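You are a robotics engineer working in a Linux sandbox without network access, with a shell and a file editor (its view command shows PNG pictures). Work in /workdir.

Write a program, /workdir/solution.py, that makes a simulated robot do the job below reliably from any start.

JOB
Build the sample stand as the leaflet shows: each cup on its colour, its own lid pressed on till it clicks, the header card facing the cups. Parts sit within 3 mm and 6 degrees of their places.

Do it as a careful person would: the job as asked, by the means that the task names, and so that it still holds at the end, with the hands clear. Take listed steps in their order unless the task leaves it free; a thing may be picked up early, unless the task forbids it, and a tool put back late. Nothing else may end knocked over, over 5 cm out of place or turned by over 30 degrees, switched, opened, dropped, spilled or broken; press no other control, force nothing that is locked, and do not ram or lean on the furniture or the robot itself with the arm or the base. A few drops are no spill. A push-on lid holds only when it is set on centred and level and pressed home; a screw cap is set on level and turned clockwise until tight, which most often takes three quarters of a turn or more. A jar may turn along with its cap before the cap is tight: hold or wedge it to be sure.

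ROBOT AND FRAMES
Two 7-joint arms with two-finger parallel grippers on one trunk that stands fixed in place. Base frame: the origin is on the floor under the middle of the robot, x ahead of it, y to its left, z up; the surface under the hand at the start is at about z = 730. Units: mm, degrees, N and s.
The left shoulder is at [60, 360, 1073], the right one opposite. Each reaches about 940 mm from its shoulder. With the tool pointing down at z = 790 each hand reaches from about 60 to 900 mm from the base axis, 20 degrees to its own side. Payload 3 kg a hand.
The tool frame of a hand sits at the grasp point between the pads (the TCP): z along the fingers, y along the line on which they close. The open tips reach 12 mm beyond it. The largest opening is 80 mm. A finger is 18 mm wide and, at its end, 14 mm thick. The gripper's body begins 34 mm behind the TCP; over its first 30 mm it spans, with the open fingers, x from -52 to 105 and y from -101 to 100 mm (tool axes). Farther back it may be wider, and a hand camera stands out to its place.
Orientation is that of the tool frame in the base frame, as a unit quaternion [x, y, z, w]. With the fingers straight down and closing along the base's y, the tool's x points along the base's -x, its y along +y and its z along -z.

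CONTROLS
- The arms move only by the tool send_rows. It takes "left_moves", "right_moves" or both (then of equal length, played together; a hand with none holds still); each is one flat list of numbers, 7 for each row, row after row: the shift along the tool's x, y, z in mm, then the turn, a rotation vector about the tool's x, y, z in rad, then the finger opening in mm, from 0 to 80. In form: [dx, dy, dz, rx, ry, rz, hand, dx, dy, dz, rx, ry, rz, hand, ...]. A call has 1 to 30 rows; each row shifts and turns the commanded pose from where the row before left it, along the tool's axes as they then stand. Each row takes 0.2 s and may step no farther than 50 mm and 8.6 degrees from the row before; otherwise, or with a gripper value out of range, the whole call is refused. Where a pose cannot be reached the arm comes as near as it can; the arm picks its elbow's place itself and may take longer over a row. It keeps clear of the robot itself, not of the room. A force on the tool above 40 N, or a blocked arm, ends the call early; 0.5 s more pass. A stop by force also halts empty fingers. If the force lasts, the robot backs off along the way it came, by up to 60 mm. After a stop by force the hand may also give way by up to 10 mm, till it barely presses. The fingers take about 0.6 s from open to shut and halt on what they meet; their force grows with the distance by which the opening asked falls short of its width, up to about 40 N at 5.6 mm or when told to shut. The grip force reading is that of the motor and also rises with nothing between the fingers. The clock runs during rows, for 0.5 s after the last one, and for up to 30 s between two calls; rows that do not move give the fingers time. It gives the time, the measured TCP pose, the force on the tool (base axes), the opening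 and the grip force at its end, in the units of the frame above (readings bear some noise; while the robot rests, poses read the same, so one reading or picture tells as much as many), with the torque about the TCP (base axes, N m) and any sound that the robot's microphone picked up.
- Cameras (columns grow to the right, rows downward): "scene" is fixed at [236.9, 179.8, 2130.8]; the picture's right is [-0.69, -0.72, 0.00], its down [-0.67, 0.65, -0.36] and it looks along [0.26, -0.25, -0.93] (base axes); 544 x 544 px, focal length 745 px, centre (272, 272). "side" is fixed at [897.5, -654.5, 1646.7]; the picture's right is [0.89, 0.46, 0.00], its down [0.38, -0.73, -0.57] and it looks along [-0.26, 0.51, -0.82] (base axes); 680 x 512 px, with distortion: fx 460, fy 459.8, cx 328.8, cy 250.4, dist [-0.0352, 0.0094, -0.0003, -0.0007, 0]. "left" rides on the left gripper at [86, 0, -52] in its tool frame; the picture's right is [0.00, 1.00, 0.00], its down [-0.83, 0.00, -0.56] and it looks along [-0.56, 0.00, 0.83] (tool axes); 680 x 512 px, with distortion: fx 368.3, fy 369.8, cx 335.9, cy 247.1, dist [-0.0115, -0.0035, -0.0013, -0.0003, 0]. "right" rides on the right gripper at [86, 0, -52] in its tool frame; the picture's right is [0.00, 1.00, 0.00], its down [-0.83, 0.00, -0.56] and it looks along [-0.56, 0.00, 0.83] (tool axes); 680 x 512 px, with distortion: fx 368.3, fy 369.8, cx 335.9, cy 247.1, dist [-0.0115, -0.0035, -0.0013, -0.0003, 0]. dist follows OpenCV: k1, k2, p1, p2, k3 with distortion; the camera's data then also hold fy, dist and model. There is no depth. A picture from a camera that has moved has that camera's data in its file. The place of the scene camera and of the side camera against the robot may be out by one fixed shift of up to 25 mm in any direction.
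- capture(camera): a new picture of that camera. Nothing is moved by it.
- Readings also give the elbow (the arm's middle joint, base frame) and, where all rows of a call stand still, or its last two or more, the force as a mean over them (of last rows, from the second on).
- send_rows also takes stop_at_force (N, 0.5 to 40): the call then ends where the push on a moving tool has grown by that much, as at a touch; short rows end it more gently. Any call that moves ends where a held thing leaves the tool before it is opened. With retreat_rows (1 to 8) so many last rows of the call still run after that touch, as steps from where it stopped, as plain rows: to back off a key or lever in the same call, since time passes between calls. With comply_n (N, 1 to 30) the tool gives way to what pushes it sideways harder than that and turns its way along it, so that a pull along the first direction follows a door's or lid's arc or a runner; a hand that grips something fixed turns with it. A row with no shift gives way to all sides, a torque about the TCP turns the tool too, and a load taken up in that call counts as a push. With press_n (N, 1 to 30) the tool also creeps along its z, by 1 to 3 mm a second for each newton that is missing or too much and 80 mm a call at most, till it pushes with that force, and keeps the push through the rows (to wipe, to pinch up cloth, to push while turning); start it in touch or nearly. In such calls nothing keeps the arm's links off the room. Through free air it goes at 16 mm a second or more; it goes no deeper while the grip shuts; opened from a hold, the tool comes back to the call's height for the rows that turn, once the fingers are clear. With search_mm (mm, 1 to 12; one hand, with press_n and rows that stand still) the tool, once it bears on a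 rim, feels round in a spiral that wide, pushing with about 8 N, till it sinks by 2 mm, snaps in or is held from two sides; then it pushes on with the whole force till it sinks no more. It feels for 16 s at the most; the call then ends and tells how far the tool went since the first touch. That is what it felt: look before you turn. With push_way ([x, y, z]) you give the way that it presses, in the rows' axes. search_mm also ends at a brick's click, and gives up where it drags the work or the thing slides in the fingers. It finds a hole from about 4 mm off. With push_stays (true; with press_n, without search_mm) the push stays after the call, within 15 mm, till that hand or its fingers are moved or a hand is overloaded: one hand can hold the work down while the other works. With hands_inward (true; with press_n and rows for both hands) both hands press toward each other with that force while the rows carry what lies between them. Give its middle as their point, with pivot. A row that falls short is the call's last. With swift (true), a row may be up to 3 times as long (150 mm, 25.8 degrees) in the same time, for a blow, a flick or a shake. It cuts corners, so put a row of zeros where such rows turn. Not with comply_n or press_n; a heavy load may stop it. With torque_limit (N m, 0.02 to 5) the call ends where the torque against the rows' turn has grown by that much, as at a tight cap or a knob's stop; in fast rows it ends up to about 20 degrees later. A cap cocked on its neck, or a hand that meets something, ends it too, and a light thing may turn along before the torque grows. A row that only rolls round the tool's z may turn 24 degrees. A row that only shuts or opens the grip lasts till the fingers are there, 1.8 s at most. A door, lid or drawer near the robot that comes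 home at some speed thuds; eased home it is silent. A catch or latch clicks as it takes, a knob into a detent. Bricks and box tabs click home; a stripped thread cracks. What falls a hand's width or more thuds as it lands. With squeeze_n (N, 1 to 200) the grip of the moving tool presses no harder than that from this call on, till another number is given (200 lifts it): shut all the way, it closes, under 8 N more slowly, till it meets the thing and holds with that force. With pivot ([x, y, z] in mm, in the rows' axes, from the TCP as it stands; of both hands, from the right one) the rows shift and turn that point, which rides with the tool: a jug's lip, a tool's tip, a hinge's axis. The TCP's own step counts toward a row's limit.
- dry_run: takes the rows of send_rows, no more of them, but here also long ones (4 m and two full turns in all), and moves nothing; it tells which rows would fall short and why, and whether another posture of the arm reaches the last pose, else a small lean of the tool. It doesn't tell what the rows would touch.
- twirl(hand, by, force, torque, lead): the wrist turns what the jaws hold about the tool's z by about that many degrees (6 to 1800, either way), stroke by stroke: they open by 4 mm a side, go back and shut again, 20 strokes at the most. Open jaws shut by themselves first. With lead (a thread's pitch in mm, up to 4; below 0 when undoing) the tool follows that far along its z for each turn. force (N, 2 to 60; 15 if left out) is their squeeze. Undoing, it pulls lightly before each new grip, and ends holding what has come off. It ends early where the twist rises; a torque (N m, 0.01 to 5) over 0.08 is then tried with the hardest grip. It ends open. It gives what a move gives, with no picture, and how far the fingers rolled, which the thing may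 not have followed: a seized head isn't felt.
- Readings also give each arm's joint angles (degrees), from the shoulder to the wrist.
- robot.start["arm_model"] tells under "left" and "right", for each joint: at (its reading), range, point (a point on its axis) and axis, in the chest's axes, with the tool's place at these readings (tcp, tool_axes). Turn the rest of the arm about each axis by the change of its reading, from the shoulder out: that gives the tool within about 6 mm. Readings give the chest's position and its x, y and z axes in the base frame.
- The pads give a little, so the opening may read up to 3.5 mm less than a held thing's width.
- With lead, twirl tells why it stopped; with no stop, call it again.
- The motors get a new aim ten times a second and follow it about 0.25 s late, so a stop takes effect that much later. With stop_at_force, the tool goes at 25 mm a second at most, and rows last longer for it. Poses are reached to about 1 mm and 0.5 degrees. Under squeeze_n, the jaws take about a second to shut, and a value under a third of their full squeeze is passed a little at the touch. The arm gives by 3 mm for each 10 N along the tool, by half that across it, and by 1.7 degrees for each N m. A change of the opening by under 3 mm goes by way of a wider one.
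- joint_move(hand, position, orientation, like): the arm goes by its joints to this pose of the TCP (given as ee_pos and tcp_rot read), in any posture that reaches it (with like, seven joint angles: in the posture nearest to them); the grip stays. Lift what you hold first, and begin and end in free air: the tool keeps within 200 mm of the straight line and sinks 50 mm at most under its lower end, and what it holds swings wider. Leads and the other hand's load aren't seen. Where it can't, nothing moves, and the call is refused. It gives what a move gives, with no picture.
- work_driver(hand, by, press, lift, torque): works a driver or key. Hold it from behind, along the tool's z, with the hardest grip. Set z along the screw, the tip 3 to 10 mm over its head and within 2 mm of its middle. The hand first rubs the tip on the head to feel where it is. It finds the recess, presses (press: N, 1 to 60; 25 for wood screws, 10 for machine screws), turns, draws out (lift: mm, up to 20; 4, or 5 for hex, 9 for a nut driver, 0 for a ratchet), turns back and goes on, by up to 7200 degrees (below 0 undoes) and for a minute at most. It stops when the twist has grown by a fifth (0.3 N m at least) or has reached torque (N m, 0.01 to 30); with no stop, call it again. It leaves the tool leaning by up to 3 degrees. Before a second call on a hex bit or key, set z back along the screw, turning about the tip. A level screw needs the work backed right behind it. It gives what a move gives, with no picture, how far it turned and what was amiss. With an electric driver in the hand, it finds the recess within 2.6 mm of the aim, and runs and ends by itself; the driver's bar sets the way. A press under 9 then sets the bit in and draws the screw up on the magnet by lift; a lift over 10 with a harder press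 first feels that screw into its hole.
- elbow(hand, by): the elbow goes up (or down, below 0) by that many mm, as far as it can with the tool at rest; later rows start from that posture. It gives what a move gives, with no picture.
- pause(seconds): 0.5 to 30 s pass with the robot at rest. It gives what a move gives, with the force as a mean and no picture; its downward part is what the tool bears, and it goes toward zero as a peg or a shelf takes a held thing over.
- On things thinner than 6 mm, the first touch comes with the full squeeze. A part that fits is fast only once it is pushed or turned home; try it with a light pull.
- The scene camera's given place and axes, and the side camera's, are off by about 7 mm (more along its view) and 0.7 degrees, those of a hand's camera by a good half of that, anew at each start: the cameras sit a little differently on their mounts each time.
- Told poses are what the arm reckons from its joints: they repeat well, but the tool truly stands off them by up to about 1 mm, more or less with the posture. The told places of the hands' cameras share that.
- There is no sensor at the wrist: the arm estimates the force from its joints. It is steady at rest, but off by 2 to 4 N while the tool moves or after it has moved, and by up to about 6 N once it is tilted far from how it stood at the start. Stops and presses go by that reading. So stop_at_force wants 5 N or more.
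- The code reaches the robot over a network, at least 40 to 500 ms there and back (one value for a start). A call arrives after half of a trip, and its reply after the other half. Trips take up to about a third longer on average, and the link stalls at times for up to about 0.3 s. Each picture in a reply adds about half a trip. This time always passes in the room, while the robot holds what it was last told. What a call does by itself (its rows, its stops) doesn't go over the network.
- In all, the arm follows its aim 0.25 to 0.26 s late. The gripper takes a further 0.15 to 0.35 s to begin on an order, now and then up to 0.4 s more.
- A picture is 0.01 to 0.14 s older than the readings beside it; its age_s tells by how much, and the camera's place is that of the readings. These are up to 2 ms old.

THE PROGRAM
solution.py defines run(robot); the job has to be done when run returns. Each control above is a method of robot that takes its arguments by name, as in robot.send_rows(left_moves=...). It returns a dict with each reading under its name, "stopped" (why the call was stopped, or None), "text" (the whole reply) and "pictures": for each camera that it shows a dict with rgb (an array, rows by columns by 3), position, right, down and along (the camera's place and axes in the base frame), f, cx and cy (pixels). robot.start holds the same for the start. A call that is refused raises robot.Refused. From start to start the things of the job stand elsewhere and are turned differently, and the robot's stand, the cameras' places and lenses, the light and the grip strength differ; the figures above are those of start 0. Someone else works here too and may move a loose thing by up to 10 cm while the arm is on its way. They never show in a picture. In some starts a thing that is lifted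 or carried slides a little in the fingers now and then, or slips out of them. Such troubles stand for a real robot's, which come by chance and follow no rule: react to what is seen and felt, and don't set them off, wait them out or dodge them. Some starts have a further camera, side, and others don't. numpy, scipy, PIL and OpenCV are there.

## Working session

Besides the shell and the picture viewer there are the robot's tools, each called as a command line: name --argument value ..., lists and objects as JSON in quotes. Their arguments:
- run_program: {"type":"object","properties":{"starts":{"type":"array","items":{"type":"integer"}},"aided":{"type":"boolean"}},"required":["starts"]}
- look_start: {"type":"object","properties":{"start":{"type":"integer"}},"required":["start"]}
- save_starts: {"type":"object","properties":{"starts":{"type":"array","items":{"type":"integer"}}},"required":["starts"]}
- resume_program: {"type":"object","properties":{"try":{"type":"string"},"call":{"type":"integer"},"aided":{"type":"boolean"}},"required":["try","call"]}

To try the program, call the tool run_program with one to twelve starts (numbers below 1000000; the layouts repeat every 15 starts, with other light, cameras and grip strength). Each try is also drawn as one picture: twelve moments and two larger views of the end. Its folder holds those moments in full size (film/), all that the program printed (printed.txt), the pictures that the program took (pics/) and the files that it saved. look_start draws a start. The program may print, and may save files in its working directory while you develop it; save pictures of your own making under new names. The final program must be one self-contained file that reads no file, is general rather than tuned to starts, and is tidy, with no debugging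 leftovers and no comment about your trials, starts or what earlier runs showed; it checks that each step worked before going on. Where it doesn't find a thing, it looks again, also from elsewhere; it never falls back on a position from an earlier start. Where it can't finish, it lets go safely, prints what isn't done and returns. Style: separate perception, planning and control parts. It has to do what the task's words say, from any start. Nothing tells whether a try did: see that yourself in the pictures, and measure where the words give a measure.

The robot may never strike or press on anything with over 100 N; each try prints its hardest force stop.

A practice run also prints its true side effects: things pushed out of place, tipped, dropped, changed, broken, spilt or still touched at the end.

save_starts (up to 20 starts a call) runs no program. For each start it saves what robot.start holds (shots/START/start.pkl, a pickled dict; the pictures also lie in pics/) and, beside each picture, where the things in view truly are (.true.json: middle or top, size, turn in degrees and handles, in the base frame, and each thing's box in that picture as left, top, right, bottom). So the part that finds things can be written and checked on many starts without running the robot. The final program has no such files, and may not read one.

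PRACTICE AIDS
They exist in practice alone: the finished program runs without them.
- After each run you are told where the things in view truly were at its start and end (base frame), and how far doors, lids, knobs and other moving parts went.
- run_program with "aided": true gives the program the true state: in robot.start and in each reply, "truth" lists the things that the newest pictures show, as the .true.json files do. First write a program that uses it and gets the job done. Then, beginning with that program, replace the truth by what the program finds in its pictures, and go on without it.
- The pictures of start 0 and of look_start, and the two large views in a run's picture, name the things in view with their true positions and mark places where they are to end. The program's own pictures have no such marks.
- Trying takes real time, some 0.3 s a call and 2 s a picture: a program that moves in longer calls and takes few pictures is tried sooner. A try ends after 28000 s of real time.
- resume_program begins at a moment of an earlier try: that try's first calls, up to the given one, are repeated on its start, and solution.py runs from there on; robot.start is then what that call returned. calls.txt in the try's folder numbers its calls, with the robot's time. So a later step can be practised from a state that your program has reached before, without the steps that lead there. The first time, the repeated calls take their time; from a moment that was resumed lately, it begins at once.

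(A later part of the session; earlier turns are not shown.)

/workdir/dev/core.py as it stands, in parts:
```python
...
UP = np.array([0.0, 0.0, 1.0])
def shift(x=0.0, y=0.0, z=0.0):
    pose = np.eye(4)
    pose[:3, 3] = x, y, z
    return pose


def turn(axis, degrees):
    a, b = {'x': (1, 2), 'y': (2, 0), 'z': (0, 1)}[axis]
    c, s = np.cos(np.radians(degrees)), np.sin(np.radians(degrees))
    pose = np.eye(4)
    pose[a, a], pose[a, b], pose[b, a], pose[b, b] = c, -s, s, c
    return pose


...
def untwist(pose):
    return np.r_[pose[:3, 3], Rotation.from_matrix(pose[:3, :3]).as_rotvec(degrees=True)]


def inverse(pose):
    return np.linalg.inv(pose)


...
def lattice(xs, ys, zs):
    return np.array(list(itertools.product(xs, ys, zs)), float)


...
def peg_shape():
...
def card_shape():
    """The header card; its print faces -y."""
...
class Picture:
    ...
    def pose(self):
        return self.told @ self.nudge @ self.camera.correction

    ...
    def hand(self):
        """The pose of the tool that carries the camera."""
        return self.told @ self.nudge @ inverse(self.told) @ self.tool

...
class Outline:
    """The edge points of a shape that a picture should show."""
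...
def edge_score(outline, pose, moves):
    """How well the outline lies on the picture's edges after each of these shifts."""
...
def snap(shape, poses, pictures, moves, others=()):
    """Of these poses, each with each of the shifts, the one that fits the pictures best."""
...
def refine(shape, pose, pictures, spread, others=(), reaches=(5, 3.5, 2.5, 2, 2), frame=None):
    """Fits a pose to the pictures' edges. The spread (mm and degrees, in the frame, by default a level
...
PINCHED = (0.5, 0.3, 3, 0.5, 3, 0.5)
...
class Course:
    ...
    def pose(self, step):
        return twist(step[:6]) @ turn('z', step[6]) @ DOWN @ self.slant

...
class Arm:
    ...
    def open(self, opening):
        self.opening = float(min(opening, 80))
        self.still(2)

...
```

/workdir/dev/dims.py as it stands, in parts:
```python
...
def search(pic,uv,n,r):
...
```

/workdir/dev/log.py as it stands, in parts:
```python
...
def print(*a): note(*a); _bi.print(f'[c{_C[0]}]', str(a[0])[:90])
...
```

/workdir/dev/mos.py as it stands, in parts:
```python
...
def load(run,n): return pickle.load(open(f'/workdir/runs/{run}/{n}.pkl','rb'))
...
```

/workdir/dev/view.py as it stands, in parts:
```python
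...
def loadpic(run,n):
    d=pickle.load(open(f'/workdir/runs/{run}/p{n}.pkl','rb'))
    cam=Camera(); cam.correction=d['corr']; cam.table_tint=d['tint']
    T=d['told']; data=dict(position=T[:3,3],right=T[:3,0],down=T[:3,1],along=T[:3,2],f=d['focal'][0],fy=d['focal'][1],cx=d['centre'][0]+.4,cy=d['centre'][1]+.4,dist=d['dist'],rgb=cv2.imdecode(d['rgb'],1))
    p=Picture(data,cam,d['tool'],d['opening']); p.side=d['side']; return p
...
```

```bash
cd /workdir; cat dev/log.py dev/drop.py dev/ctx.sh; grep -n "Trouble\|DROP\|drop" runs/043_start8/log.txt | head -40
```

```text
# ---- development only ----
import pickle as _pk, time as _time
np.set_printoptions(precision=2, suppress=True, linewidth=200)
_T0 = _time.time(); _N = [0]; _C = [0]
import builtins as _bi
_LOG = open('log.txt', 'w')
def note(*a): _bi.print(f'[c{_C[0]} p{_N[0]} {_time.time()-_T0:.0f}s]', *a, flush=True, file=_LOG)
def print(*a): note(*a); _bi.print(f'[c{_C[0]}]', str(a[0])[:90])
def _wrap(cls, name, after):
    old = getattr(cls, name) if isinstance(cls, type) else cls[name]
    def new(*a, **k):
        r = old(*a, **k); after(r, *a, **k); return r
    setattr(cls, name, new) if isinstance(cls, type) else cls.__setitem__(name, new)
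def _call(r, self, control, **k):
    _C[0] += 1
    extra = [l for l in r['text'].split('\n') if l and not l.startswith(('left_', 'right_', 'time_s', 'chest')) and 'joints allow' not in l and not l.startswith(('stops so far', 'hardest press'))]
    extra = [l.replace("the force on the tool changed by as much as was asked; the commanded pose now lies on the row's line, as far along as the tool got", 'touch') for l in extra]
    if control != 'capture' and extra and extra != ['every row is in reach']: note(' ', control, {a: b for a, b in k.items() if 'moves' not in a and a != 'push_way'}, ' | '.join(extra)[:260])
_wrap(Link, 'call', _call)
def _look(p, self):
    _N[0] += 1
    _pk.dump(dict(rgb=cv2.imencode('.png', p.rgb)[1], told=p.told, tool=p.tool, opening=p.opening, side=self.side, corr=self.camera.correction, tint=self.camera.table_tint, focal=p.focal, centre=p.centre, dist=p.distortion), open(f'p{_N[0]}.pkl', 'wb'))
_wrap(Arm, 'look', _look)
_B = []
_wrap(Workbench, '__init__', lambda r, self, *a: _B.append(self))
def _dump(tag, thing, start, fit):
    _pk.dump(dict(kind=thing.kind, colour=thing.colour, start=start, pose=fit.pose, members=[(k, c, t.seat) for t in _B[0].things if t.seat is not None for k, c in [(t.kind, t.colour)]] if thing.kind == 'stand' else None), open(f'f{_N[0]}_{tag}_{thing.kind}.pkl', 'wb'))
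    note(' ', tag, thing, f'agree {fit.agreement:.2f}/{fit.points}', 'moved', untwist(inverse(start) @ fit.pose) if tag != 'hand' else untwist(fit.pose @ inverse(start)))
_wrap(globals(), 'confirm', lambda r, thing, pose, *a, **k: thing.kind == 'stand' or _dump('see', thing, pose, r))
_F = []
_wrap(globals(), 'fit_in_hand', lambda r, shape, held, *a, **k: _F.append((held, r)))
_oldsee = Workbench.see_hold
def _see(self, *a, **k):
    hold = self.hold
    try: return _oldsee(self, *a, **k)
    finally:
        if _F: _dump('hand', hold.thing, *_F.pop()); note('    width', hold.arm.width)
Workbench.see_hold = _see
_wrap(globals(), 'misfit', lambda r, thing, pose, goal: note('  misfit', thing, round(r, 2), untwist(inverse(goal) @ pose)))
_wrap(globals(), 'find', lambda r, thing, *a: note('  find', thing, round(r[0], 2), None if r[1] is None else (r[1][:3, 3].round(1), round(yaw_of(r[1]), 1))))
_wrap(Arm, 'press', lambda r, self, way, force, *a, **k: note('  press', force, r, self.pose[:3, 3], 'F', self.force, 'w', self.width))
_wrap(Arm, 'settle', lambda r, self, goal, *a, **k: note('  settle', untwist(inverse(goal) @ self.pose)))
_wrap(Arm, 'feel', lambda r, self, goal, *a, **k: note('  feel short', round(r, 2), 'F', self.force))
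_wrap(Arm, 'reaches', lambda r, self, *a: r or note('  NOT REACHED', self.side, self.read('joint angles')))
_wrap(Arm, 'swing', lambda r, self, *a: note('  SWING', r, self.side, self.read('joint angles')))
_wrap(globals(), 'follow', lambda r, thing, *a: _dump('follow', thing, thing.pose, r))
_wrap(Workbench, 'back_out', lambda r, self: note('  BACK OUT', self.hold.thing))
_wrap(Assembly, 'press_home', lambda r, self, lid, arm: note('  PRESSED HOME', lid))
_wrap(Arm, 'shut', lambda r, self, *f: note('  shut', self.width, self.read('finger_force')))
_oldtake = Workbench.take
def _take(self, thing, pick):
    note('TAKE', thing, pick.side, 'cost', round(pick.cost, 1), 'at', pick.tool[:3, 3].round(), 'lean', round(180 - tilt_of(pick.tool)), 'roll', round(roll(pick.side, pick.tool)), 'w', pick.grip.width, round(pick.opening), 'rough' if pick.grip.rough else '', 'TIP' if pick.second is not None else '', self.arms[pick.side].read('joint angles'))
    return _oldtake(self, thing, pick)
Workbench.take = _take
_wrap(Assembly, 'check_seated', lambda r, self, *a: save_state(self, str(_C[0])))
_wrap(Workbench, 'lift', lambda r, self: note('  lifted', self.hold.thing, self.hold.arm.width, self.hold.arm.read('finger_force')))
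_wrap(Workbench, 'survey', lambda r, self: save_state(self, str(_C[0])))
def save_state(b, name):
    _pk.dump(dict(level=b.level, home=b.card_home, dragged=b.dragged, poses=[(t.pose, t.seat) for t in b.things], tried=[(t.tried_seat, t.way_out) for t in b.things], heights=b.planner.surroundings.heights, cams={s: (a.camera.correction, a.camera.table_tint, a.camera.told_mount, a.opening) for s, a in b.arms.items()}), open(f'state_{name}.pkl', 'wb'))
    note('STATE', name)
def load_state(b, blob):
    S = _pk.loads(blob); b.level = S['level']; b.card_home = S['home']; b.dragged = S.get('dragged', False)
    for t, (p, s) in zip(b.things, S['poses']): t.pose, t.seat = p, s
    for s, a in b.arms.items():
        a.camera.correction, a.camera.table_tint, m, a.opening = S['cams'][s]; a.camera.mounts = [untwist(m)] * 7
    U = Surroundings.__new__(Surroundings); U.origin = np.array([200.0, -760.0, b.level]); U.heights = S['heights']
    U.room = 8 * (ndimage.distance_transform_edt(~(8 * np.arange(42) < U.heights[..., None])) - 0.5)
    b.planner = Planner(b.things, U, b.level, b.failed_picks)
_oldplay = Arm.play
def _play(self, rows, **k):
    try: return _oldplay(self, rows, **k)
    except Slip:
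        h = _B[0].hold
        note('SLIP', h and h.thing, 'at', h and h.pose[:3, 3].round(), 'base frame', h and (inverse(_B[0].base.pose) @ h.pose)[:3, 3].round(), 'w', self.width); raise
Arm.play = _play
_wrap(Workbench, 'still_held', lambda r, self: note('  still held', r))
_wrap(Search, 'find', lambda r, self: note('  SEARCH', self.thing, round(r[0], 2), None if r[1] is None else (apply(r[1], self.thing.centre).round(1), round(tilt_of(r[1]), 1))))
_DROPS = {}
def _choose(self, robot):
    rng = _DROPS['rng'] = np.random.default_rng(int(abs(robot.start['left_ee_pos'][0] * robot.start['right_ee_pos'][1])))
    for group in (self.cups, self.lids, [*self.uprights, *self.pegs, self.shelf]):
        _DROPS[group[rng.integers(len(group))]] = True
_wrap(Workbench, '__init__', lambda r, self, robot: _choose(self, robot))
_oldaim = Assembly.aim
def _aim(self, picture, seat, receiver):
    hold, rng = self.hold, _DROPS['rng']
    if _DROPS.pop(hold.thing, False):
        angle, far = rng.uniform(0, 2 * np.pi), rng.uniform(4, 30)
        way = far * np.array([np.cos(angle), np.sin(angle), 0])
        hold.arm.slide(8 * UP, way)
        print(f'DROP {hold.thing} {way.round()}')
        before = hold.arm.opening
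        hold.arm.open(hold.grip.width + 10); hold.arm.still(3); hold.arm.slide(25 * UP); hold.arm.open(before)
        raise Trouble('dropped for practice')
    return _oldaim(self, picture, seat, receiver)
Assembly.aim = _aim
#!/bin/bash
# ctx.sh RUN CALL_FROM CALL_TO : log lines in a range of calls
awk -v a=$2 -v b=$3 '{c=substr($1,3)+0} c>=a && c<=b' /workdir/runs/$1/log.txt | grep -v "  find \|STATE\|    width" | sed -e 's/ [0-9]*s\] */] /' -e 's/send_rows //' -e 's/; the commanded pose is now the measured one//' -e 's/  */ /g' | cut -c1-${4:-150}
33:[c67 p17 188s] DROP upright [-23.  -4.   0.]
34:[c71 p17 192s] Trouble: dropped for practice.
242:[c351 p81 750s] DROP green cup [  8. -23.   0.]
243:[c355 p81 754s] Trouble: dropped for practice.
469:[c660 p152 1331s] DROP blue lid [-19. -22.   0.]
470:[c664 p152 1335s] Trouble: dropped for practice.
553:[c797 p182 1601s] Trouble: the card has swung in the fingers.
573:[c827 p191 1689s] Trouble: the holder of the card is out of reach.
593:[c849 p198 1756s] Trouble: the holder of the card is out of reach.
614:[c874 p205 1819s] Trouble: the holder of the card is out of reach.
634:[c896 p212 1894s] Trouble: the holder of the card is out of reach.
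654:[c918 p219 1958s] Trouble: the holder of the card is out of reach.
```

```bash
cd /workdir; dev/ctx.sh 043_start8 775 850 220; cat dev/view.py; cat dev/st.py
```

```text
[c776 p178] settle [-0.11 -0.22 0.33 -0.05 -0.05 -0.07]
[c777 p178] {'stop_at_force': 5} stopped in row 5 (right hand): touch
[c777 p178] feel short 4.1 F [-0.3 -0.1 0.7]
[c778 p178] {'press_n': 14} heard: snap
[c778 p178] press 14 None [ 582.6 -109.4 821.8] F [-2. -1. 11.4] w 58.3
[c782 p179] follow stand agree 0.75/1165 moved [-0.3 0.47 -0.21 -0.01 0. -0.06]
[c782 p179] see black lid agree 0.72/153 moved [ 0.08 0.05 -0.5 0.05 0.15 -0. ]
[c782 p179] see black lid agree 0.72/153 moved [ 0.08 0.05 -0.5 0.05 0.15 -0. ]
[c782 p179] misfit black lid 0.59 [ 0.08 0.05 -0.5 0.05 0.15 -0. ]
[c782 p179] see black lid agree 0.66/153 moved [-0.21 -0. -0. -0. 0. 0. ]
[c783 p179] TAKE card right cost 4.5 at [ 881. -260. 829.] lean 14 roll 43 w 5.0 22 TIP [-8.2, 25.7, 34.2, 120.2, -22.0, 40.4, -19.6]
[c786 p180] see card agree 0.93/302 moved [-0.29 -0.31 0.02 -0.22 0. 0.06]
[c788 p180] settle [-0.37 0.02 -0.23 0.16 0.09 -0.07]
[c789 p180] feel short -0.98 F [-0.2 0. 0.8]
[c792 p180] shut 4.6 29.1
[c794 p181] hand card agree 0.94/135 moved [ 0.01 -0.04 2.59 -0.07 -0.05 0.19]
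[c794 p181] lifted card 4.6 29.5
[c797 p182] hand card agree 0.74/121 moved [-4.5 0.08 3.42 -0.37 29.87 0.05]
[c797 p182] Trouble: the card has swung in the fingers.
[c798 p182] still held True
[c798 p182] BACK OUT card
[c827 p191] see shelf agree 0.97/2043 moved [-0.08 0.48 -0.01 -0.18 0.04 -0.08]
[c827 p191] see yellow cup agree 0.66/89 moved [-1.28 -0.86 -0.33 0.1 -0.03 -0. ]
[c827 p191] see green cup agree 0.87/104 moved [ 0.19 -0.29 0.39 -0.16 -0.03 -0. ]
[c827 p191] see red cup agree 0.91/87 moved [-0.1 -0.1 0.29 -0.03 -0.01 -0. ]
[c827 p191] see blue cup agree 0.95/144 moved [ 0.18 -0.13 0.4 -0.09 0.15 -0.02]
[c827 p191] see black cup agree 0.90/191 moved [ 0.03 -0.21 0.55 -0.1 0.17 -0.01]
[c827 p191] see upright agree 0.91/103 moved [ 0.61 0.27 0.05 -0.05 -0.08 -0.12]
[c827 p191] see upright agree 0.82/569 moved [ 0.3 -0.4 0.01 -0.28 -0.17 0.03]
[c827 p191] see yellow lid agree 0.90/883 moved [-0.09 -1.34 -0.32 -0.2 0.04 -0.02]
[c827 p191] see green lid agree 0.88/737 moved [-0.2 0.2 -0.33 0.07 -0.15 -0.02]
[c827 p191] see red lid agree 0.85/663 moved [ 0.17 0.18 -0.37 -0.31 -0.28 -0. ]
[c827 p191] see blue lid agree 0.90/779 moved [ 0.16 -0.05 -0.6 0.29 -0.03 -0.05]
[c827 p191] see black lid agree 0.83/755 moved [-0.09 -0.19 -0.65 0.04 0.07 -0.05]
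[c827 p191] see peg agree 0.92/497 moved [ 0.06 0.09 -0.71 -0.15 -0.16 0.08]
[c827 p191] see peg agree 0.91/282 moved [-0.45 1.6 -0.46 -0.42 -0.14 0.53]
[c827 p191] Trouble: the holder of the card is out of reach.
[c828 p191] still held True
[c828 p191] BACK OUT card
[c849 p198] see shelf agree 0.96/1745 moved [ 0.03 0.54 0.29 0.01 -0.05 -0.05]
[c849 p198] see yellow cup agree 0.57/87 moved [ 0.08 -0.32 -0.24 0.06 0.01 -0. ]
[c849 p198] see green cup agree 0.85/106 moved [ 0.12 -0.17 0.43 -0.1 -0.03 -0. ]
[c849 p198] see red cup agree 0.88/85 moved [ 0.23 -0.17 0.24 -0.14 -0.07 0. ]
[c849 p198] see blue cup agree 0.89/132 moved [ 0.08 -0.07 0.64 -0.01 0.17 -0.01]
[c849 p198] see black cup agree 0.85/140 moved [ 0.43 -0.07 0.72 0.06 0.02 -0. ]
[c849 p198] see upright agree 0.90/88 moved [ 0.43 0.23 0.22 -0.05 0.08 0.05]
[c849 p198] see upright agree 0.82/557 moved [ 0.19 -0.43 -0.08 -0.19 0.01 0.27]
[c849 p198] see yellow lid agree 0.90/887 moved [-0.07 -1.33 -0.36 -0.02 0.18 -0.02]
[c849 p198] see green lid agree 0.88/717 moved [-0.17 0.2 -0.26 -0.19 0.2 -0.01]
[c849 p198] see red lid agree 0.85/659 moved [ 0.09 0.19 -0.26 -0.24 -0.09 -0.01]
[c849 p198] see blue lid agree 0.92/698 moved [ 0.15 0.08 -0.19 -0.12 0.3 -0.01]
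[c849 p198] see black lid agree 0.85/598 moved [ 0.08 -0.24 -0.34 -0.11 0.03 0.02]
[c849 p198] see peg agree 0.92/450 moved [ 0.14 0.02 -0.72 0.01 -0.22 -0.12]
[c849 p198] see peg agree 0.86/172 moved [-0.3 1.42 -0.21 -0.23 -0.05 0.63]
[c849 p198] Trouble: the holder of the card is out of reach.
[c850 p198] still held True
[c850 p198] BACK OUT card
from data import *
import sys
def loadpic(run,n):
    d=pickle.load(open(f'/workdir/runs/{run}/p{n}.pkl','rb'))
    cam=Camera(); cam.correction=d['corr']; cam.table_tint=d['tint']
    T=d['told']; data=dict(position=T[:3,3],right=T[:3,0],down=T[:3,1],along=T[:3,2],f=d['focal'][0],fy=d['focal'][1],cx=d['centre'][0]+.4,cy=d['centre'][1]+.4,dist=d['dist'],rgb=cv2.imdecode(d['rgb'],1))
    p=Picture(data,cam,d['tool'],d['opening']); p.side=d['side']; return p
def shape_of(k,c): return globals()[k+'_shape'](*([c] if c else []))
def fits(run,n,p):
    out=[]
    for f in sorted(glob.glob(f'/workdir/runs/{run}/f{n}_*.pkl')):
        d=pickle.load(open(f,'rb')); out.append((Group([(base_shape(),np.eye(4))]+[(shape_of(k,c),q) for k,c,q in d['members']]) if d['kind']=='stand' else shape_of(d['kind'],d['colour']),p.hand@d['pose'] if '_hand_' in f else d['pose']))
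    return out
def show(run,n,scale=1):
    p=loadpic(run,n); F=fits(run,n,p)
    im=overlay(p,[(s,q,[o for o in F if o[0] is not s]) for s,q in F],2)
    im=cv2.resize(im,None,fx=scale/2,fy=scale/2,interpolation=cv2.INTER_AREA); cv2.putText(im,str(n),(5,22),0,.7,(255,255,0),2); return im
if __name__=='__main__':
    ns=sys.argv[2:]; mosaic([show(sys.argv[1],int(n),1.5 if len(ns)==1 else 1 if len(ns)<5 else .7) for n in ns],1 if len(ns)==1 else 2 if len(ns)<5 else 3,'/tmp/v.png')
from data import *
import time
_src=open('/workdir/dev/log.py').read(); import pickle as _pk
exec(_src[_src.index('def load_state'):_src.index('_oldplay =')])
class R: start={s+'_joint angles':[0]*7 for s in SIDES}
def bench(path):
    b=Assembly(R()); load_state(b,open('/workdir/runs/'+path,'rb').read()); return b
```

```bash
cd /workdir/dev; python3 view.py 043_start8 181 182 185 191; ls ../runs/043_start8 | grep -v "^p\|^f[0-9]" | head -50
```

```text
calls.txt
film
film.png
log.txt
solution.py
state_139.pkl
state_168.pkl
state_197.pkl
state_221.pkl
state_288.pkl
state_315.pkl
state_336.pkl
state_428.pkl
state_451.pkl
state_50.pkl
state_509.pkl
state_533.pkl
state_558.pkl
state_588.pkl
state_613.pkl
state_642.pkl
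state_732.pkl
state_755.pkl
state_782.pkl
state_827.pkl
state_849.pkl
state_874.pkl
state_896.pkl
state_918.pkl
```

View /tmp/v.png

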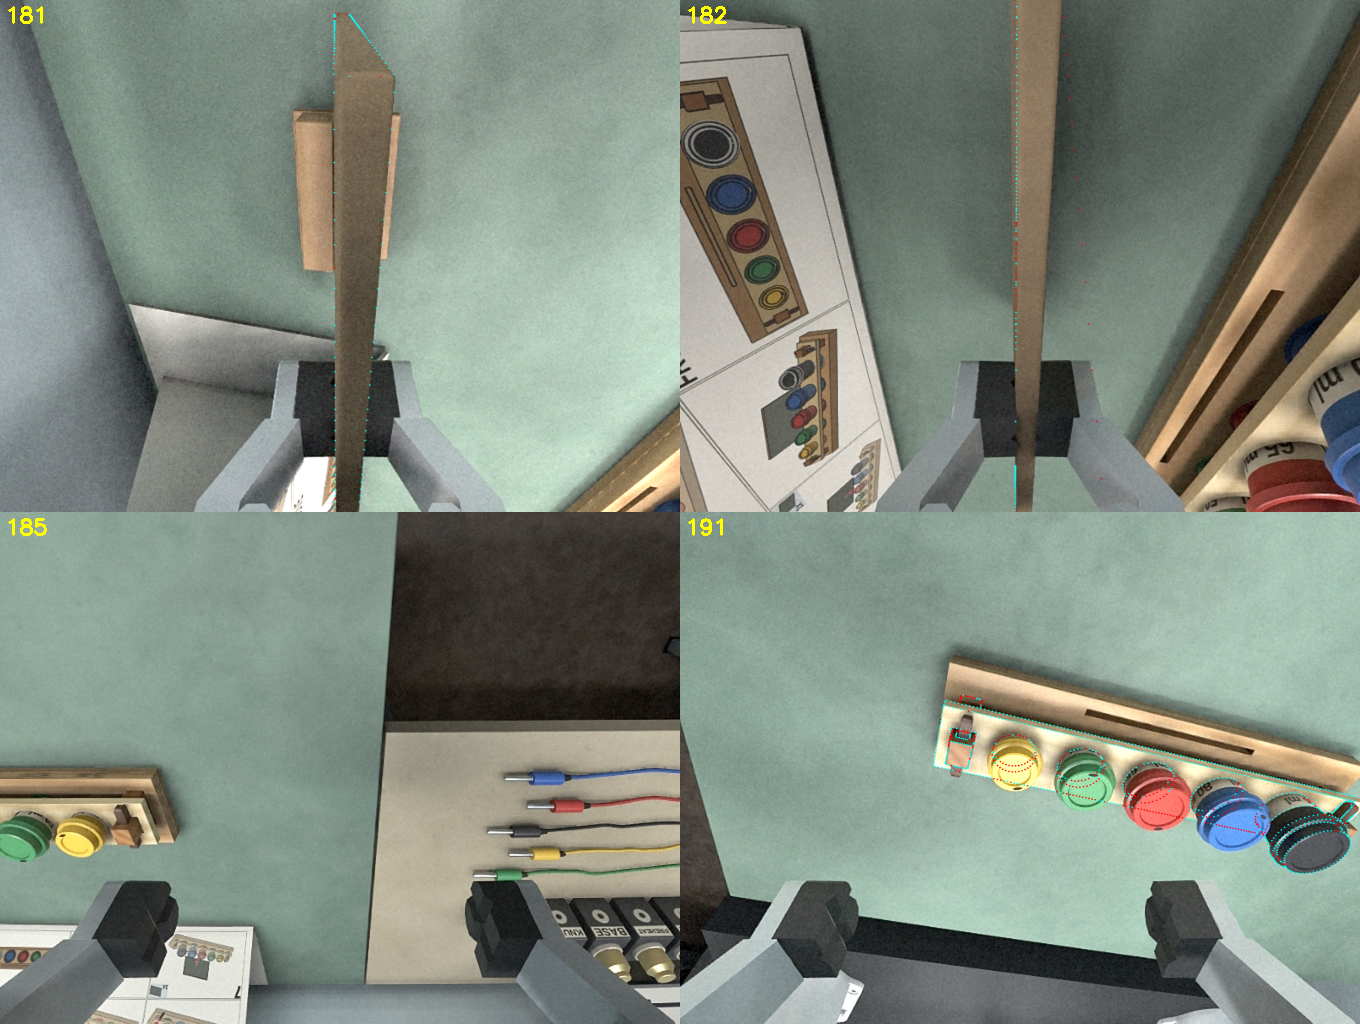

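```bash
cd /workdir/dev; cat > t60.py <<'EOF'
from view import *
import re
shape=peg_shape()
rows=[]
for f in sorted(glob.glob('/workdir/runs/04*/f*_hand_peg.pkl')+glob.glob('/workdir/runs/03[3-9]*/f*_hand_peg.pkl')):
    run=f.split('/')[3]; n=int(re.search(r'/f(\d+)_',f).group(1)); d=pickle.load(open(f,'rb'))
    p=loadpic(run,n); hand=p.hand
    out=[]
    for x in (0,-2,2,-4,4,-6,6):
        fit=refine(shape,hand@shift(x)@d['start'],[p],PINCHED,[],(8,6,4,3,2,2),hand)
        out.append((fit.agreement,untwist(inverse(hand)@fit.pose@inverse(d['start']))[0],fit.points))
    best=max(out)
    if abs(best[1]-out[0][1])>0.8 or out[0][0]<0.75: print(run,n,'logged',untwist(d['pose']@inverse(d['start'])).round(1),' '.join(f'{a:.2f}@{x:.1f}' for a,x,_ in out),out[0][2])
    rows.append(out[0][0])
print(len(rows),np.percentile(rows,[5,25,50,75]))
EOF
time python3 t60.py
```

```text
040_start17 35 logged [ 1.  -0.   0.3  0.   0.5  0.4] 0.92@1.0 0.78@-1.9 0.96@1.8 0.71@-3.8 0.83@4.5 0.73@-6.1 0.76@6.1 128
040_start17 37 logged [ 0.1 -0.1 -0.1 -0.1  0.9  0. ] 0.53@0.1 0.40@-1.6 0.41@1.9 0.36@-4.1 0.43@4.2 0.25@-6.0 0.42@6.2 128
040_start17 38 logged [ 0.   0.  -0.  -0.1  0.  -0. ] 0.54@0.0 0.40@-1.8 0.45@2.0 0.36@-4.2 0.43@3.8 0.26@-6.0 0.40@6.0 128
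040_start17 44 logged [ 0.   0.  -0.6 -0.  -0.1 -0. ] 0.54@-0.1 0.34@-1.6 0.36@2.6 0.32@-3.9 0.37@4.3 0.18@-5.8 0.37@6.2 96
040_start17 45 logged [ 0.1  0.1  0.1  0.   0.3 -0.1] 0.55@0.0 0.38@-1.9 0.37@2.2 0.34@-3.9 0.33@4.1 0.18@-5.9 0.38@6.2 96
040_start24 102 logged [-6.  -0.1  3.  -0.  36.6 -0.2] 0.05@-0.0 0.04@-2.0 0.04@2.0 0.07@-4.0 0.05@4.0 0.06@-6.0 0.04@6.0 121
040_start24 125 logged [ 0.   0.1 -0.7  0.1 -0.4 -0.1] 0.54@-0.0 0.41@-1.8 0.43@2.1 0.36@-3.9 0.39@3.9 0.25@-6.1 0.42@5.9 126
040_start24 126 logged [ 0.   0.1  0.1  0.1  0.2 -0.1] 0.52@-0.0 0.31@-1.8 0.41@1.7 0.35@-4.0 0.39@3.8 0.24@-6.1 0.36@6.0 126
040_start24 73 logged [ 0.1 -0.  -0.1 -0.   0.1  0.1] 0.52@0.1 0.31@-2.1 0.33@1.9 0.30@-3.8 0.33@3.9 0.16@-5.9 0.31@6.0 95
040_start24 74 logged [ 0.1 -0.  -0.1 -0.   0.1  0.1] 0.55@0.0 0.39@-1.9 0.39@2.1 0.34@-3.7 0.31@4.3 0.14@-6.0 0.26@5.9 95
040_start24 75 logged [-0.  -0.   0.  -0.  -0.1  0. ] 0.56@-0.0 0.35@-2.0 0.45@1.9 0.37@-3.7 0.33@4.2 0.17@-6.0 0.32@6.0 95
040_start24 97 logged [0.2 0.1 0.5 0.  2.2 0.4] 0.68@0.2 0.78@-1.7 0.87@2.1 0.65@-4.0 0.73@4.3 0.63@-5.7 0.69@6.2 97
040_start24 98 logged [ 0.2 -0.1 -0.3  0.1  1.   0.1] 0.71@0.2 0.73@-1.6 0.87@2.1 0.62@-3.9 0.69@4.0 0.64@-5.5 0.53@6.1 97
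040_start24 99 logged [ 0.1 -0.   0.   0.  -0.3 -0. ] 0.77@0.1 0.74@-1.7 0.94@1.9 0.63@-4.1 0.68@4.0 0.67@-5.7 0.66@5.3 97
040_start25 52 logged [-0.  -0.  -0.7 -0.  -0.   0.2] 0.76@-0.0 0.67@-1.2 0.70@2.4 0.60@-3.9 0.92@4.0 0.54@-5.9 0.72@6.0 95
040_start25 53 logged [-0.1  0.  -0.6  0.  -0.9 -0. ] 0.78@-0.1 0.67@-2.0 0.70@1.9 0.64@-4.2 0.97@4.1 0.61@-6.0 0.72@6.0 95
040_start25 54 logged [ 4.4  0.   0.8 -0.   2.4  0.1] 0.67@0.1 0.51@-2.0 0.59@2.0 0.55@-4.0 0.86@4.4 0.48@-6.0 0.75@5.6 95
040_start25 55 logged [ 0.1 -0.  -0.6 -0.  -0.2 -0. ] 0.43@0.0 0.32@-2.1 0.30@2.1 0.28@-3.9 0.29@3.9 0.22@-5.7 0.25@6.4 101
040_start25 56 logged [ 0.1 -0.  -0.1  0.   0.1 -0. ] 0.43@-0.0 0.28@-2.0 0.30@2.2 0.33@-4.1 0.27@3.9 0.19@-5.6 0.23@6.1 101
040_start25 61 logged [ 0.1 -0.  -0.6 -0.  -0.5  0. ] 0.54@-0.0 0.35@-1.9 0.43@1.7 0.36@-3.8 0.30@4.1 0.16@-5.8 0.32@5.7 96
040_start25 62 logged [ 0.  -0.1 -0.3 -0.  -0.3  0. ] 0.59@-0.1 0.29@-2.0 0.40@1.7 0.37@-3.9 0.28@3.9 0.18@-5.9 0.28@5.8 96
040_start26 34 logged [-0.2 -0.   0.1 -0.2 -0.   0.3] 0.92@-0.2 0.94@-1.7 0.79@1.6 0.10@-4.0 0.09@4.0 0.07@-6.0 0.08@5.9 126
040_start26 35 logged [-0.3 -0.1  0.3 -0.  -0.6  0.2] 0.94@-0.3 0.95@-1.5 0.92@1.5 0.11@-4.0 0.16@4.0 0.05@-6.0 0.13@6.0 126
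040_start26 44 logged [-0.2 -0.   0.4  0.   0.4  0. ] 0.56@-0.2 0.39@-1.8 0.41@2.3 0.33@-4.1 0.42@3.9 0.20@-6.0 0.35@6.3 97
040_start26 45 logged [-0.1 -0.   0.1  0.  -0.1  0. ] 0.60@-0.1 0.42@-1.8 0.47@1.9 0.37@-4.0 0.41@4.1 0.25@-6.0 0.40@5.8 97
040_start26 46 logged [-0. -0.  0.  0. -0.  0.] 0.61@-0.0 0.38@-1.9 0.51@2.0 0.37@-4.0 0.46@4.1 0.25@-6.0 0.42@5.8 97
040_start26 63 logged [-0.1 -0.1 -0.   0.1 -0.8  0.3] 0.89@-0.1 0.76@-2.0 0.91@1.9 0.82@-4.0 0.28@4.0 0.79@-6.0 0.31@6.1 28
040_start26 64 logged [-0.  0.  0. -0.  0. -0.] 1.00@-0.0 0.96@-1.9 1.00@1.9 0.78@-4.0 0.57@4.0 0.70@-6.0 0.42@6.1 26
040_start26 73 logged [ 0.2  0.  -0.2 -0.   0.2  0. ] 0.54@0.2 0.36@-2.1 0.44@1.9 0.31@-3.8 0.32@4.0 0.16@-5.9 0.35@6.0 95
040_start26 74 logged [ 0.  -0.  -0.1 -0.  -0.1  0. ] 0.54@0.0 0.35@-2.1 0.43@1.7 0.31@-3.9 0.35@4.2 0.16@-5.9 0.32@5.9 95
043_start13 65 logged [ 0.  -0.  -0.3 -0.  -0.1  0. ] 0.55@0.0 0.41@-1.9 0.47@1.9 0.34@-4.0 0.40@4.0 0.28@-5.8 0.35@6.2 95
043_start13 66 logged [-0. -0.  0. -0.  0.  0.] 0.53@-0.0 0.32@-2.0 0.35@2.3 0.34@-4.0 0.43@3.9 0.24@-5.8 0.32@6.2 95
043_start13 67 logged [-0.1 -0.   0.1 -0.  -0.1  0.1] 0.53@-0.1 0.38@-2.0 0.40@1.8 0.34@-4.0 0.39@3.9 0.21@-5.8 0.37@6.2 95
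043_start13 71 logged [-0.  -0.   0.   0.   0.  -0.1] 0.85@-0.0 0.86@-1.8 0.78@1.9 0.32@-4.0 0.55@4.0 0.16@-6.0 0.39@6.1 41
043_start13 72 logged [-0.1 -0.   0.1  0.  -0.  -0.1] 0.88@-0.1 0.89@-1.9 0.61@1.9 0.35@-4.0 0.47@4.0 0.37@-6.0 0.41@6.1 41
043_start13 80 logged [-0.1  0.1  0.  -0.   0.7 -0. ] 0.37@0.0 0.33@-1.9 0.30@2.0 0.29@-3.8 0.30@4.1 0.27@-5.8 0.23@6.1 95
043_start13 81 logged [ 0.1  0.  -0.  -0.   0.1  0.1] 0.49@0.0 0.37@-1.9 0.44@1.7 0.28@-4.1 0.31@4.2 0.22@-5.8 0.24@5.8 97
043_start13 82 logged [ 0.1 -0.  -0.2 -0.  -0.1  0. ] 0.51@0.0 0.32@-2.0 0.42@1.7 0.28@-4.1 0.31@4.2 0.23@-5.8 0.34@5.4 97
043_start17 33 logged [-0.7  0.2 -0.8  0.6 37.4 -0.2] 0.60@0.2 0.63@-1.9 0.92@2.1 0.56@-3.8 0.66@4.2 0.57@-5.9 0.63@6.2 129
043_start17 55 logged [ 0.1  0.   0.2  0.1 -0.2 -0.1] 0.45@0.1 0.41@-1.8 0.36@2.0 0.34@-4.1 0.42@3.9 0.26@-5.9 0.41@6.0 125
043_start17 56 logged [-0.   0.  -0.   0.  -0.1 -0. ] 0.52@-0.0 0.49@-1.6 0.41@1.9 0.42@-4.2 0.45@4.0 0.37@-5.8 0.42@6.0 127
043_start17 57 logged [-0.  0.  0.  0. -0.  0.] 0.52@-0.0 0.49@-1.6 0.43@1.9 0.42@-4.1 0.46@3.9 0.41@-5.8 0.42@6.0 127
043_start17 93 logged [ 0.   0.1 -0.1 -0.   0.8  0.1] 0.49@0.0 0.34@-1.9 0.36@2.0 0.28@-4.0 0.35@4.3 0.16@-5.8 0.36@6.1 96
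043_start17 94 logged [ 0.   0.  -0.  -0.   0.1 -0. ] 0.51@0.0 0.31@-2.0 0.36@2.0 0.30@-3.9 0.32@4.0 0.17@-5.8 0.36@6.1 96
043_start18 37 logged [-0.  -0.1  0.1  0.   0.8 -0. ] 0.47@-0.0 0.23@-2.0 0.32@2.4 0.34@-4.2 0.34@4.0 0.32@-5.6 0.31@6.2 95
043_start18 38 logged [ 0. -0. -0. -0.  0.  0.] 0.52@0.0 0.33@-2.1 0.39@2.2 0.28@-4.1 0.39@3.8 0.18@-5.8 0.35@6.2 95
043_start18 63 logged [ 0.2 -0.   0.1 -0.   0.1  0.1] 0.95@0.2 0.79@-1.7 1.00@1.9 0.93@-3.8 0.83@4.1 0.83@-5.8 0.89@5.9 44
043_start18 64 logged [ 0.2  0.  -0.1 -0.  -0.   0. ] 1.00@0.2 0.85@-1.7 1.00@1.8 1.00@-3.9 0.85@4.0 1.00@-5.7 0.89@5.8 44
043_start18 65 logged [ 0.1  0.  -0.1 -0.   0.1 -0. ] 1.00@0.1 0.83@-1.7 1.00@1.7 1.00@-3.9 0.87@4.0 0.98@-5.7 0.89@5.8 44
043_start18 73 logged [ 0.1 -0.  -0.1 -0.   0.3  0. ] 0.54@0.1 0.36@-2.0 0.35@2.7 0.36@-3.8 0.37@3.6 0.25@-5.8 0.31@6.2 95
043_start18 74 logged [ 0.   0.  -0.1  0.   0.1 -0. ] 0.55@0.0 0.42@-2.1 0.47@1.9 0.39@-3.8 0.40@4.3 0.21@-5.9 0.34@5.7 95
043_start21 77 logged [-0.1  0.   0.1  0.   0.9 -0. ] 0.39@-0.1 0.32@-1.9 0.22@2.0 0.23@-4.2 0.17@3.8 0.19@-6.0 0.15@6.0 97
043_start21 78 logged [-0.1  0.   0.1  0.  -0.1 -0. ] 0.46@-0.1 0.34@-2.0 0.37@1.7 0.34@-4.1 0.33@3.9 0.30@-5.7 0.32@5.8 95
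043_start21 79 logged [-0.   0.   0.   0.  -0.1 -0. ] 0.44@-0.0 0.32@-2.0 0.35@2.0 0.34@-4.1 0.36@4.0 0.24@-5.8 0.32@5.8 95
043_start21 84 logged [-0.   0.2  4.7 -0.5 -1.1  0.9] 0.67@-0.0 0.61@-2.0 0.59@1.9 0.61@-3.9 0.57@3.9 0.57@-5.9 0.70@5.9 89
043_start21 85 logged [-0.  -0.   2.6 -0.1 -0.4  0.3] 0.67@-0.0 0.63@-2.0 0.70@2.0 0.62@-4.0 0.72@4.0 0.60@-6.0 0.73@5.9 93
043_start21 86 logged [ 4.9 -0.1  2.4  0.1 17.8  0.1] 0.63@0.2 0.66@-1.7 0.63@2.3 0.63@-3.7 0.67@4.3 0.57@-5.7 0.74@6.2 99
043_start21 95 logged [-0.2  0.   0.1  0.   0.3  0. ] 0.56@-0.2 0.39@-1.6 0.42@1.8 0.33@-4.2 0.46@3.8 0.33@-5.7 0.33@5.9 95
043_start21 96 logged [-0. -0.  0. -0. -0.  0.] 0.56@-0.0 0.41@-2.0 0.42@2.1 0.34@-4.4 0.40@3.9 0.35@-5.7 0.39@6.1 95
043_start21 97 logged [-0.   0.   0.1  0.   0.1  0. ] 0.58@-0.0 0.34@-2.0 0.43@2.2 0.38@-4.2 0.43@3.9 0.26@-5.7 0.37@6.2 96
043_start24 115 logged [ 0.6  0.2 -1.4  0.  -0.9  0.3] 0.56@0.6 0.45@-1.9 0.47@1.7 0.51@-4.0 0.48@4.0 0.33@-6.0 0.49@6.4 125
043_start24 66 logged [-0.2  0.   0.1 -0.   0.7  0.1] 0.48@-0.2 0.37@-2.0 0.39@2.0 0.38@-4.1 0.35@4.1 0.20@-5.8 0.34@6.0 95
043_start24 67 logged [-0.1 -0.   0.1 -0.  -0.   0. ] 0.49@-0.1 0.38@-2.2 0.38@2.0 0.39@-4.1 0.35@3.8 0.21@-5.9 0.37@6.2 95
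043_start24 70 logged [ 0.3  0.4 -0.5 -0.1 -0.2  0.3] 0.52@0.3 0.48@-1.8 0.36@2.2 0.68@-3.8 0.75@4.2 0.63@-5.9 0.39@6.0 126
043_start24 71 logged [ 0.2 -0.1 -0.5 -0.1 -0.2  0.4] 0.66@0.2 0.61@-1.7 0.62@2.3 0.61@-3.8 0.83@4.1 0.62@-6.0 0.55@5.9 125
043_start24 72 logged [ 0.1 -0.2  1.   0.2  1.  -0. ] 0.72@0.1 0.69@-1.9 0.71@2.1 0.68@-3.8 0.90@4.4 0.69@-6.0 0.80@5.4 126
043_start24 73 logged [ 0.3 -0.   1.   0.   0.7 -0.2] 0.46@0.4 0.29@-1.9 0.37@2.2 0.31@-3.8 0.51@4.4 0.26@-6.0 0.40@6.2 127
043_start24 74 logged [ 4.2  0.1 -2.3  0.1 -1.9 -0.1] 0.39@0.1 0.29@-1.9 0.37@2.6 0.27@-3.9 0.45@3.8 0.23@-6.0 0.36@5.8 127
043_start8 54 logged [ 0.   0.  -0.3  0.1  0.9 -0. ] 0.92@0.0 0.87@-1.2 0.93@1.0 0.09@-4.0 0.09@4.0 0.06@-6.0 0.03@6.0 126
043_start8 64 logged [-0.1  0.  -0.   0.   0.4 -0. ] 0.50@-0.2 0.42@-1.5 0.37@1.8 0.29@-4.3 0.37@4.1 0.27@-5.9 0.33@6.2 126
043_start8 65 logged [-0.   0.   0.1  0.   0.1 -0. ] 0.49@-0.1 0.40@-1.6 0.36@1.5 0.32@-4.3 0.40@3.8 0.25@-6.0 0.33@6.3 126
043_start8 71 logged [-0.1  0.  -0.   0.  -0.3 -0.1] 0.49@-0.1 0.41@-1.7 0.37@1.9 0.32@-4.3 0.39@3.8 0.22@-6.1 0.38@6.0 126
043_start8 72 logged [-0.1  0.   0.2 -0.   0.1 -0. ] 0.50@-0.1 0.41@-1.7 0.47@1.3 0.37@-4.2 0.41@3.8 0.24@-6.1 0.39@6.1 126
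133 [0.45 0.54 0.85 0.93]
real	0m11.014s
user	0m10.816s
sys	0m0.214s
```

```bash
cd /workdir/dev; cat > t61.py <<'EOF'
from view import *
shape=card_shape()
p=loadpic('043_start8',182); d=pickle.load(open('/workdir/runs/043_start8/f182_hand_card.pkl','rb')); hand=p.hand; held=d['start']
print(untwist(inverse(held)), inverse(held)[:3,3])
for a in range(-66,67,6):
    slides = lattice(np.arange(-6, 6.1, 0.75), np.arange(-4, 30, 0.6), [0]) @ [hand[:3, 0], -UP, UP]
    s=snap(shape,[hand@turn('y',a)@held],[p],slides,[])
    f=refine(shape,s,[p],PINCHED,[],(6,4,3,2,2),hand); g=refine(shape,hand@turn('y',a)@held,[p],PINCHED,[],(6,4,3,2,2),hand)
    o=Outline(p,shape,s,[])
    print(a, round(f.agreement,2), f.points, untwist(inverse(hand)@f.pose@inverse(held)).round(1), round(edge_score(o,s,np.zeros((1,3)))[0]/(len(o)+10),2), '|', round(g.agreement,2), g.points, untwist(inverse(hand)@g.pose@inverse(held)).round(1))
EOF
python3 t61.py; grep -n "card" ../runs/043_start8/calls.txt | head -3; sed -n 795,799p ../runs/043_start8/calls.txt | cut -c1-300
```

```text
[  -0.01   -0.05   96.09 -179.93   -0.29   -0.08] [-0.01 -0.05 96.09]
-66 0.48 80 [ -5.2   0.3   2.8  -0.  -65.6   0.1] 0.42 | 0.44 73 [ -0.    0.1  -0.   -0.1 -66.    0.3]
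-60 0.42 74 [ -6.    0.2   1.9  -0.1 -60.    0.1] 0.42 | 0.45 76 [ -0.    0.1   0.2  -0.  -60.1   0.3]
-54 0.55 86 [ -3.7   0.3   2.5   0.  -54.    0.1] 0.43 | 0.51 81 [  0.    0.1  -0.1  -0.1 -54.    0.3]
-48 0.53 87 [ -4.5   0.2   2.   -0.  -48.    0.2] 0.44 | 0.49 73 [  0.    0.1  -0.1  -0.1 -48.    0.2]
-42 0.66 133 [ -6.    0.2   1.8  -0.  -41.9   0.2] 0.46 | 0.49 79 [ -0.    0.1  -0.   -0.1 -42.    0.2]
-36 0.66 139 [ -2.2   0.2   1.8  -0.1 -35.8   0.2] 0.47 | 0.65 139 [ -0.    0.1   0.3  -0.1 -36.2   0.2]
-30 0.68 142 [ -3.7   0.2   1.3  -0.1 -29.6   0.1] 0.47 | 0.66 143 [ -0.    0.1   0.   -0.1 -30.    0.2]
-24 0.69 143 [ -4.5   0.2   1.4  -0.1 -23.6   0.1] 0.47 | 0.66 143 [ -0.    0.1   0.5  -0.2 -24.2   0.2]
-18 0.67 146 [ -5.2   0.2   1.3  -0.1 -17.4   0.1] 0.47 | 0.58 86 [ -0.    0.1   1.5  -0.  -18.9   0.2]
-12 0.69 149 [  4.5   0.2   2.2  -0.2 -12.    0.1] 0.47 | 0.66 150 [ -0.    0.1   0.8  -0.2 -13.    0.2]
-6 0.55 192 [-0.8  0.2  1.7 -0.2 -5.8  0.1] 0.35 | 0.64 157 [-0.   0.1 -0.2 -0.2 -7.9  0.1]
0 0.61 140 [ 4.5  0.2  1.9 -0.2  0.   0.1] 0.38 | 0.54 198 [-0.1  0.1  0.  -0.3 -0.2  0.1]
6 0.59 175 [-2.3  0.1  1.6 -0.3  5.8  0.1] 0.36 | 0.55 164 [-0.1  0.1  0.3 -0.3  5.5  0.1]
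12 0.56 151 [ 2.2  0.2  1.2 -0.3 12.4  0.1] 0.38 | 0.58 153 [ 0.1  0.1  0.5 -0.3 12.8  0.1]
18 0.62 142 [-5.3  0.1  1.  -0.3 18.1  0. ] 0.34 | 0.62 156 [-0.2  0.1  1.1 -0.3 18.3  0. ]
24 0.76 127 [-5.1  0.1  3.3 -0.3 24.7  0. ] 0.44 | 0.79 122 [-0.   0.1  0.  -0.3 24.   0. ]
30 0.74 121 [-4.5  0.1  3.4 -0.4 29.9  0.1] 0.43 | 0.75 105 [-0.   0.   0.  -0.4 30.1  0.1]
36 0.77 105 [-6.   0.2  2.9 -0.3 36.1 -0. ] 0.38 | 0.75 89 [-0.   0.1  0.  -0.4 36.   0. ]
42 0.81 72 [ 6.   0.9  6.1  0.1 42.1 -0.2] 0.42 | 0.82 76 [-0.   0.1  0.  -0.4 42.   0. ]
48 0.81 70 [ 3.8  0.9  6.1  0.  48.  -0.2] 0.45 | 0.8 70 [-0.   0.   0.  -0.4 47.9 -0.1]
795 1350.4 s dry_run
796 1354.0 s send_rows
797 1354.2 s capture
798 1356.3 s send_rows
799 1356.6 s dry_runTraceback (most recent call last):
  File "/workdir/dev/t61.py", line 10, in <module>
    print(a, round(f.agreement,2), f.points, untwist(inverse(hand)@f.pose@inverse(held)).round(1), round(edge_score(o,s,np.zeros((1,3)))[0]/(len(o)+10),2), '|', round(g.agreement,2), g.points, untwist(inverse(hand)@g.pose@inverse(held)).round(1))
                                                                                                         ~~~~~~~~~~^^^^^^^^^^^^^^^^^^^^^
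  File "/workdir/dev/core.py", line 711, in edge_score
    ahead, behind = sample(picture.smooth, moved + 1.2 * normals), sample(picture.smooth, moved - 1.2 * normals)
                    ~~~~~~^^^^^^^^^^^^^^^^^^^^^^^^^^^^^^^^^^^^^^^
  File "/workdir/dev/core.py", line 622, in sample
    values = cv2.remap(image, padded, None, cv2.INTER_LINEAR, borderMode=cv2.BORDER_REPLICATE)
cv2.error: OpenCV(4.12.0) /io/opencv/modules/imgproc/src/imgwarp.cpp:1703: error: (-215:Assertion failed) !_map1.empty() in function 'remap'
```

```bash
cd /workdir/dev; cat > t61.py <<'EOF'
from view import *
shape=card_shape()
p=loadpic('043_start8',182); d=pickle.load(open('/workdir/runs/043_start8/f182_hand_card.pkl','rb')); hand=p.hand; held=d['start']
for z in range(0,32,2):
    g=refine(shape,shift(z=-z)@hand@held,[p],PINCHED,[],(6,4,3,2,2),hand)
    print(z, round(g.agreement,2), g.points, untwist(inverse(hand)@g.pose@inverse(held)).round(1))
EOF
python3 t61.py; sed -n 1,148p ../src/c_vision.py | grep -n "def sample" -A12
```

```text
0 0.54 198 [-0.1  0.1  0.  -0.3 -0.2  0.1]
2 0.57 200 [ 0.2  0.2  1.6 -0.2  0.1  0.1]
4 0.58 206 [ 0.3  0.3  3.3 -0.3  1.1  0. ]
6 0.54 197 [ 0.4  0.5  5.3 -0.2  2.  -0.1]
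8 0.38 212 [ 0.3  1.   7.8  0.2  1.6 -0.2]
10 0.34 217 [ 0.3  1.4 10.1  0.4  0.6 -0.2]
12 0.33 221 [ 0.1  1.7 12.   0.5  0.  -0.2]
14 0.33 218 [ 0.1  2.  13.6  0.7  0.2 -0.2]
16 0.31 223 [ 0.5  2.3 16.   0.9  0.3 -0.2]
18 0.29 225 [ 0.4  2.5 17.8  1.   0.4 -0.2]
20 0.3 232 [ 0.3  2.7 19.7  1.1  0.5 -0.2]
22 0.28 236 [ 0.7  2.9 21.9  1.2  1.  -0.2]
24 0.26 236 [ 0.5  3.2 23.3  1.3  0.6 -0.1]
26 0.14 239 [ 0.3  3.4 25.4  1.3  0.3 -0. ]
28 0.13 249 [ 0.7  3.7 27.6  1.3  1.   0.1]
30 0.02 245 [ 0.4  4.5 28.6  0.4  0.4  0. ]
134:def sample(image, pixels):
135-    pixels = np.asarray(pixels, np.float32)
136-    flat_pixels = pixels.reshape(-1, 2)
137-    padded = np.resize(flat_pixels, (-(-len(flat_pixels) // 1024), 1024, 2))
138-    values = cv2.remap(image, padded, None, cv2.INTER_LINEAR, borderMode=cv2.BORDER_REPLICATE)
139-    return values.reshape(-1, *image.shape[2:])[:len(flat_pixels)].reshape(pixels.shape[:-1] + image.shape[2:])
140-
141-
142-class Outline:
143-    """The edge points of a shape that a picture should show."""
144-
145-    def __init__(self, picture, shape, pose, others=(), own_fingers=False):
146-        self.picture = picture
```

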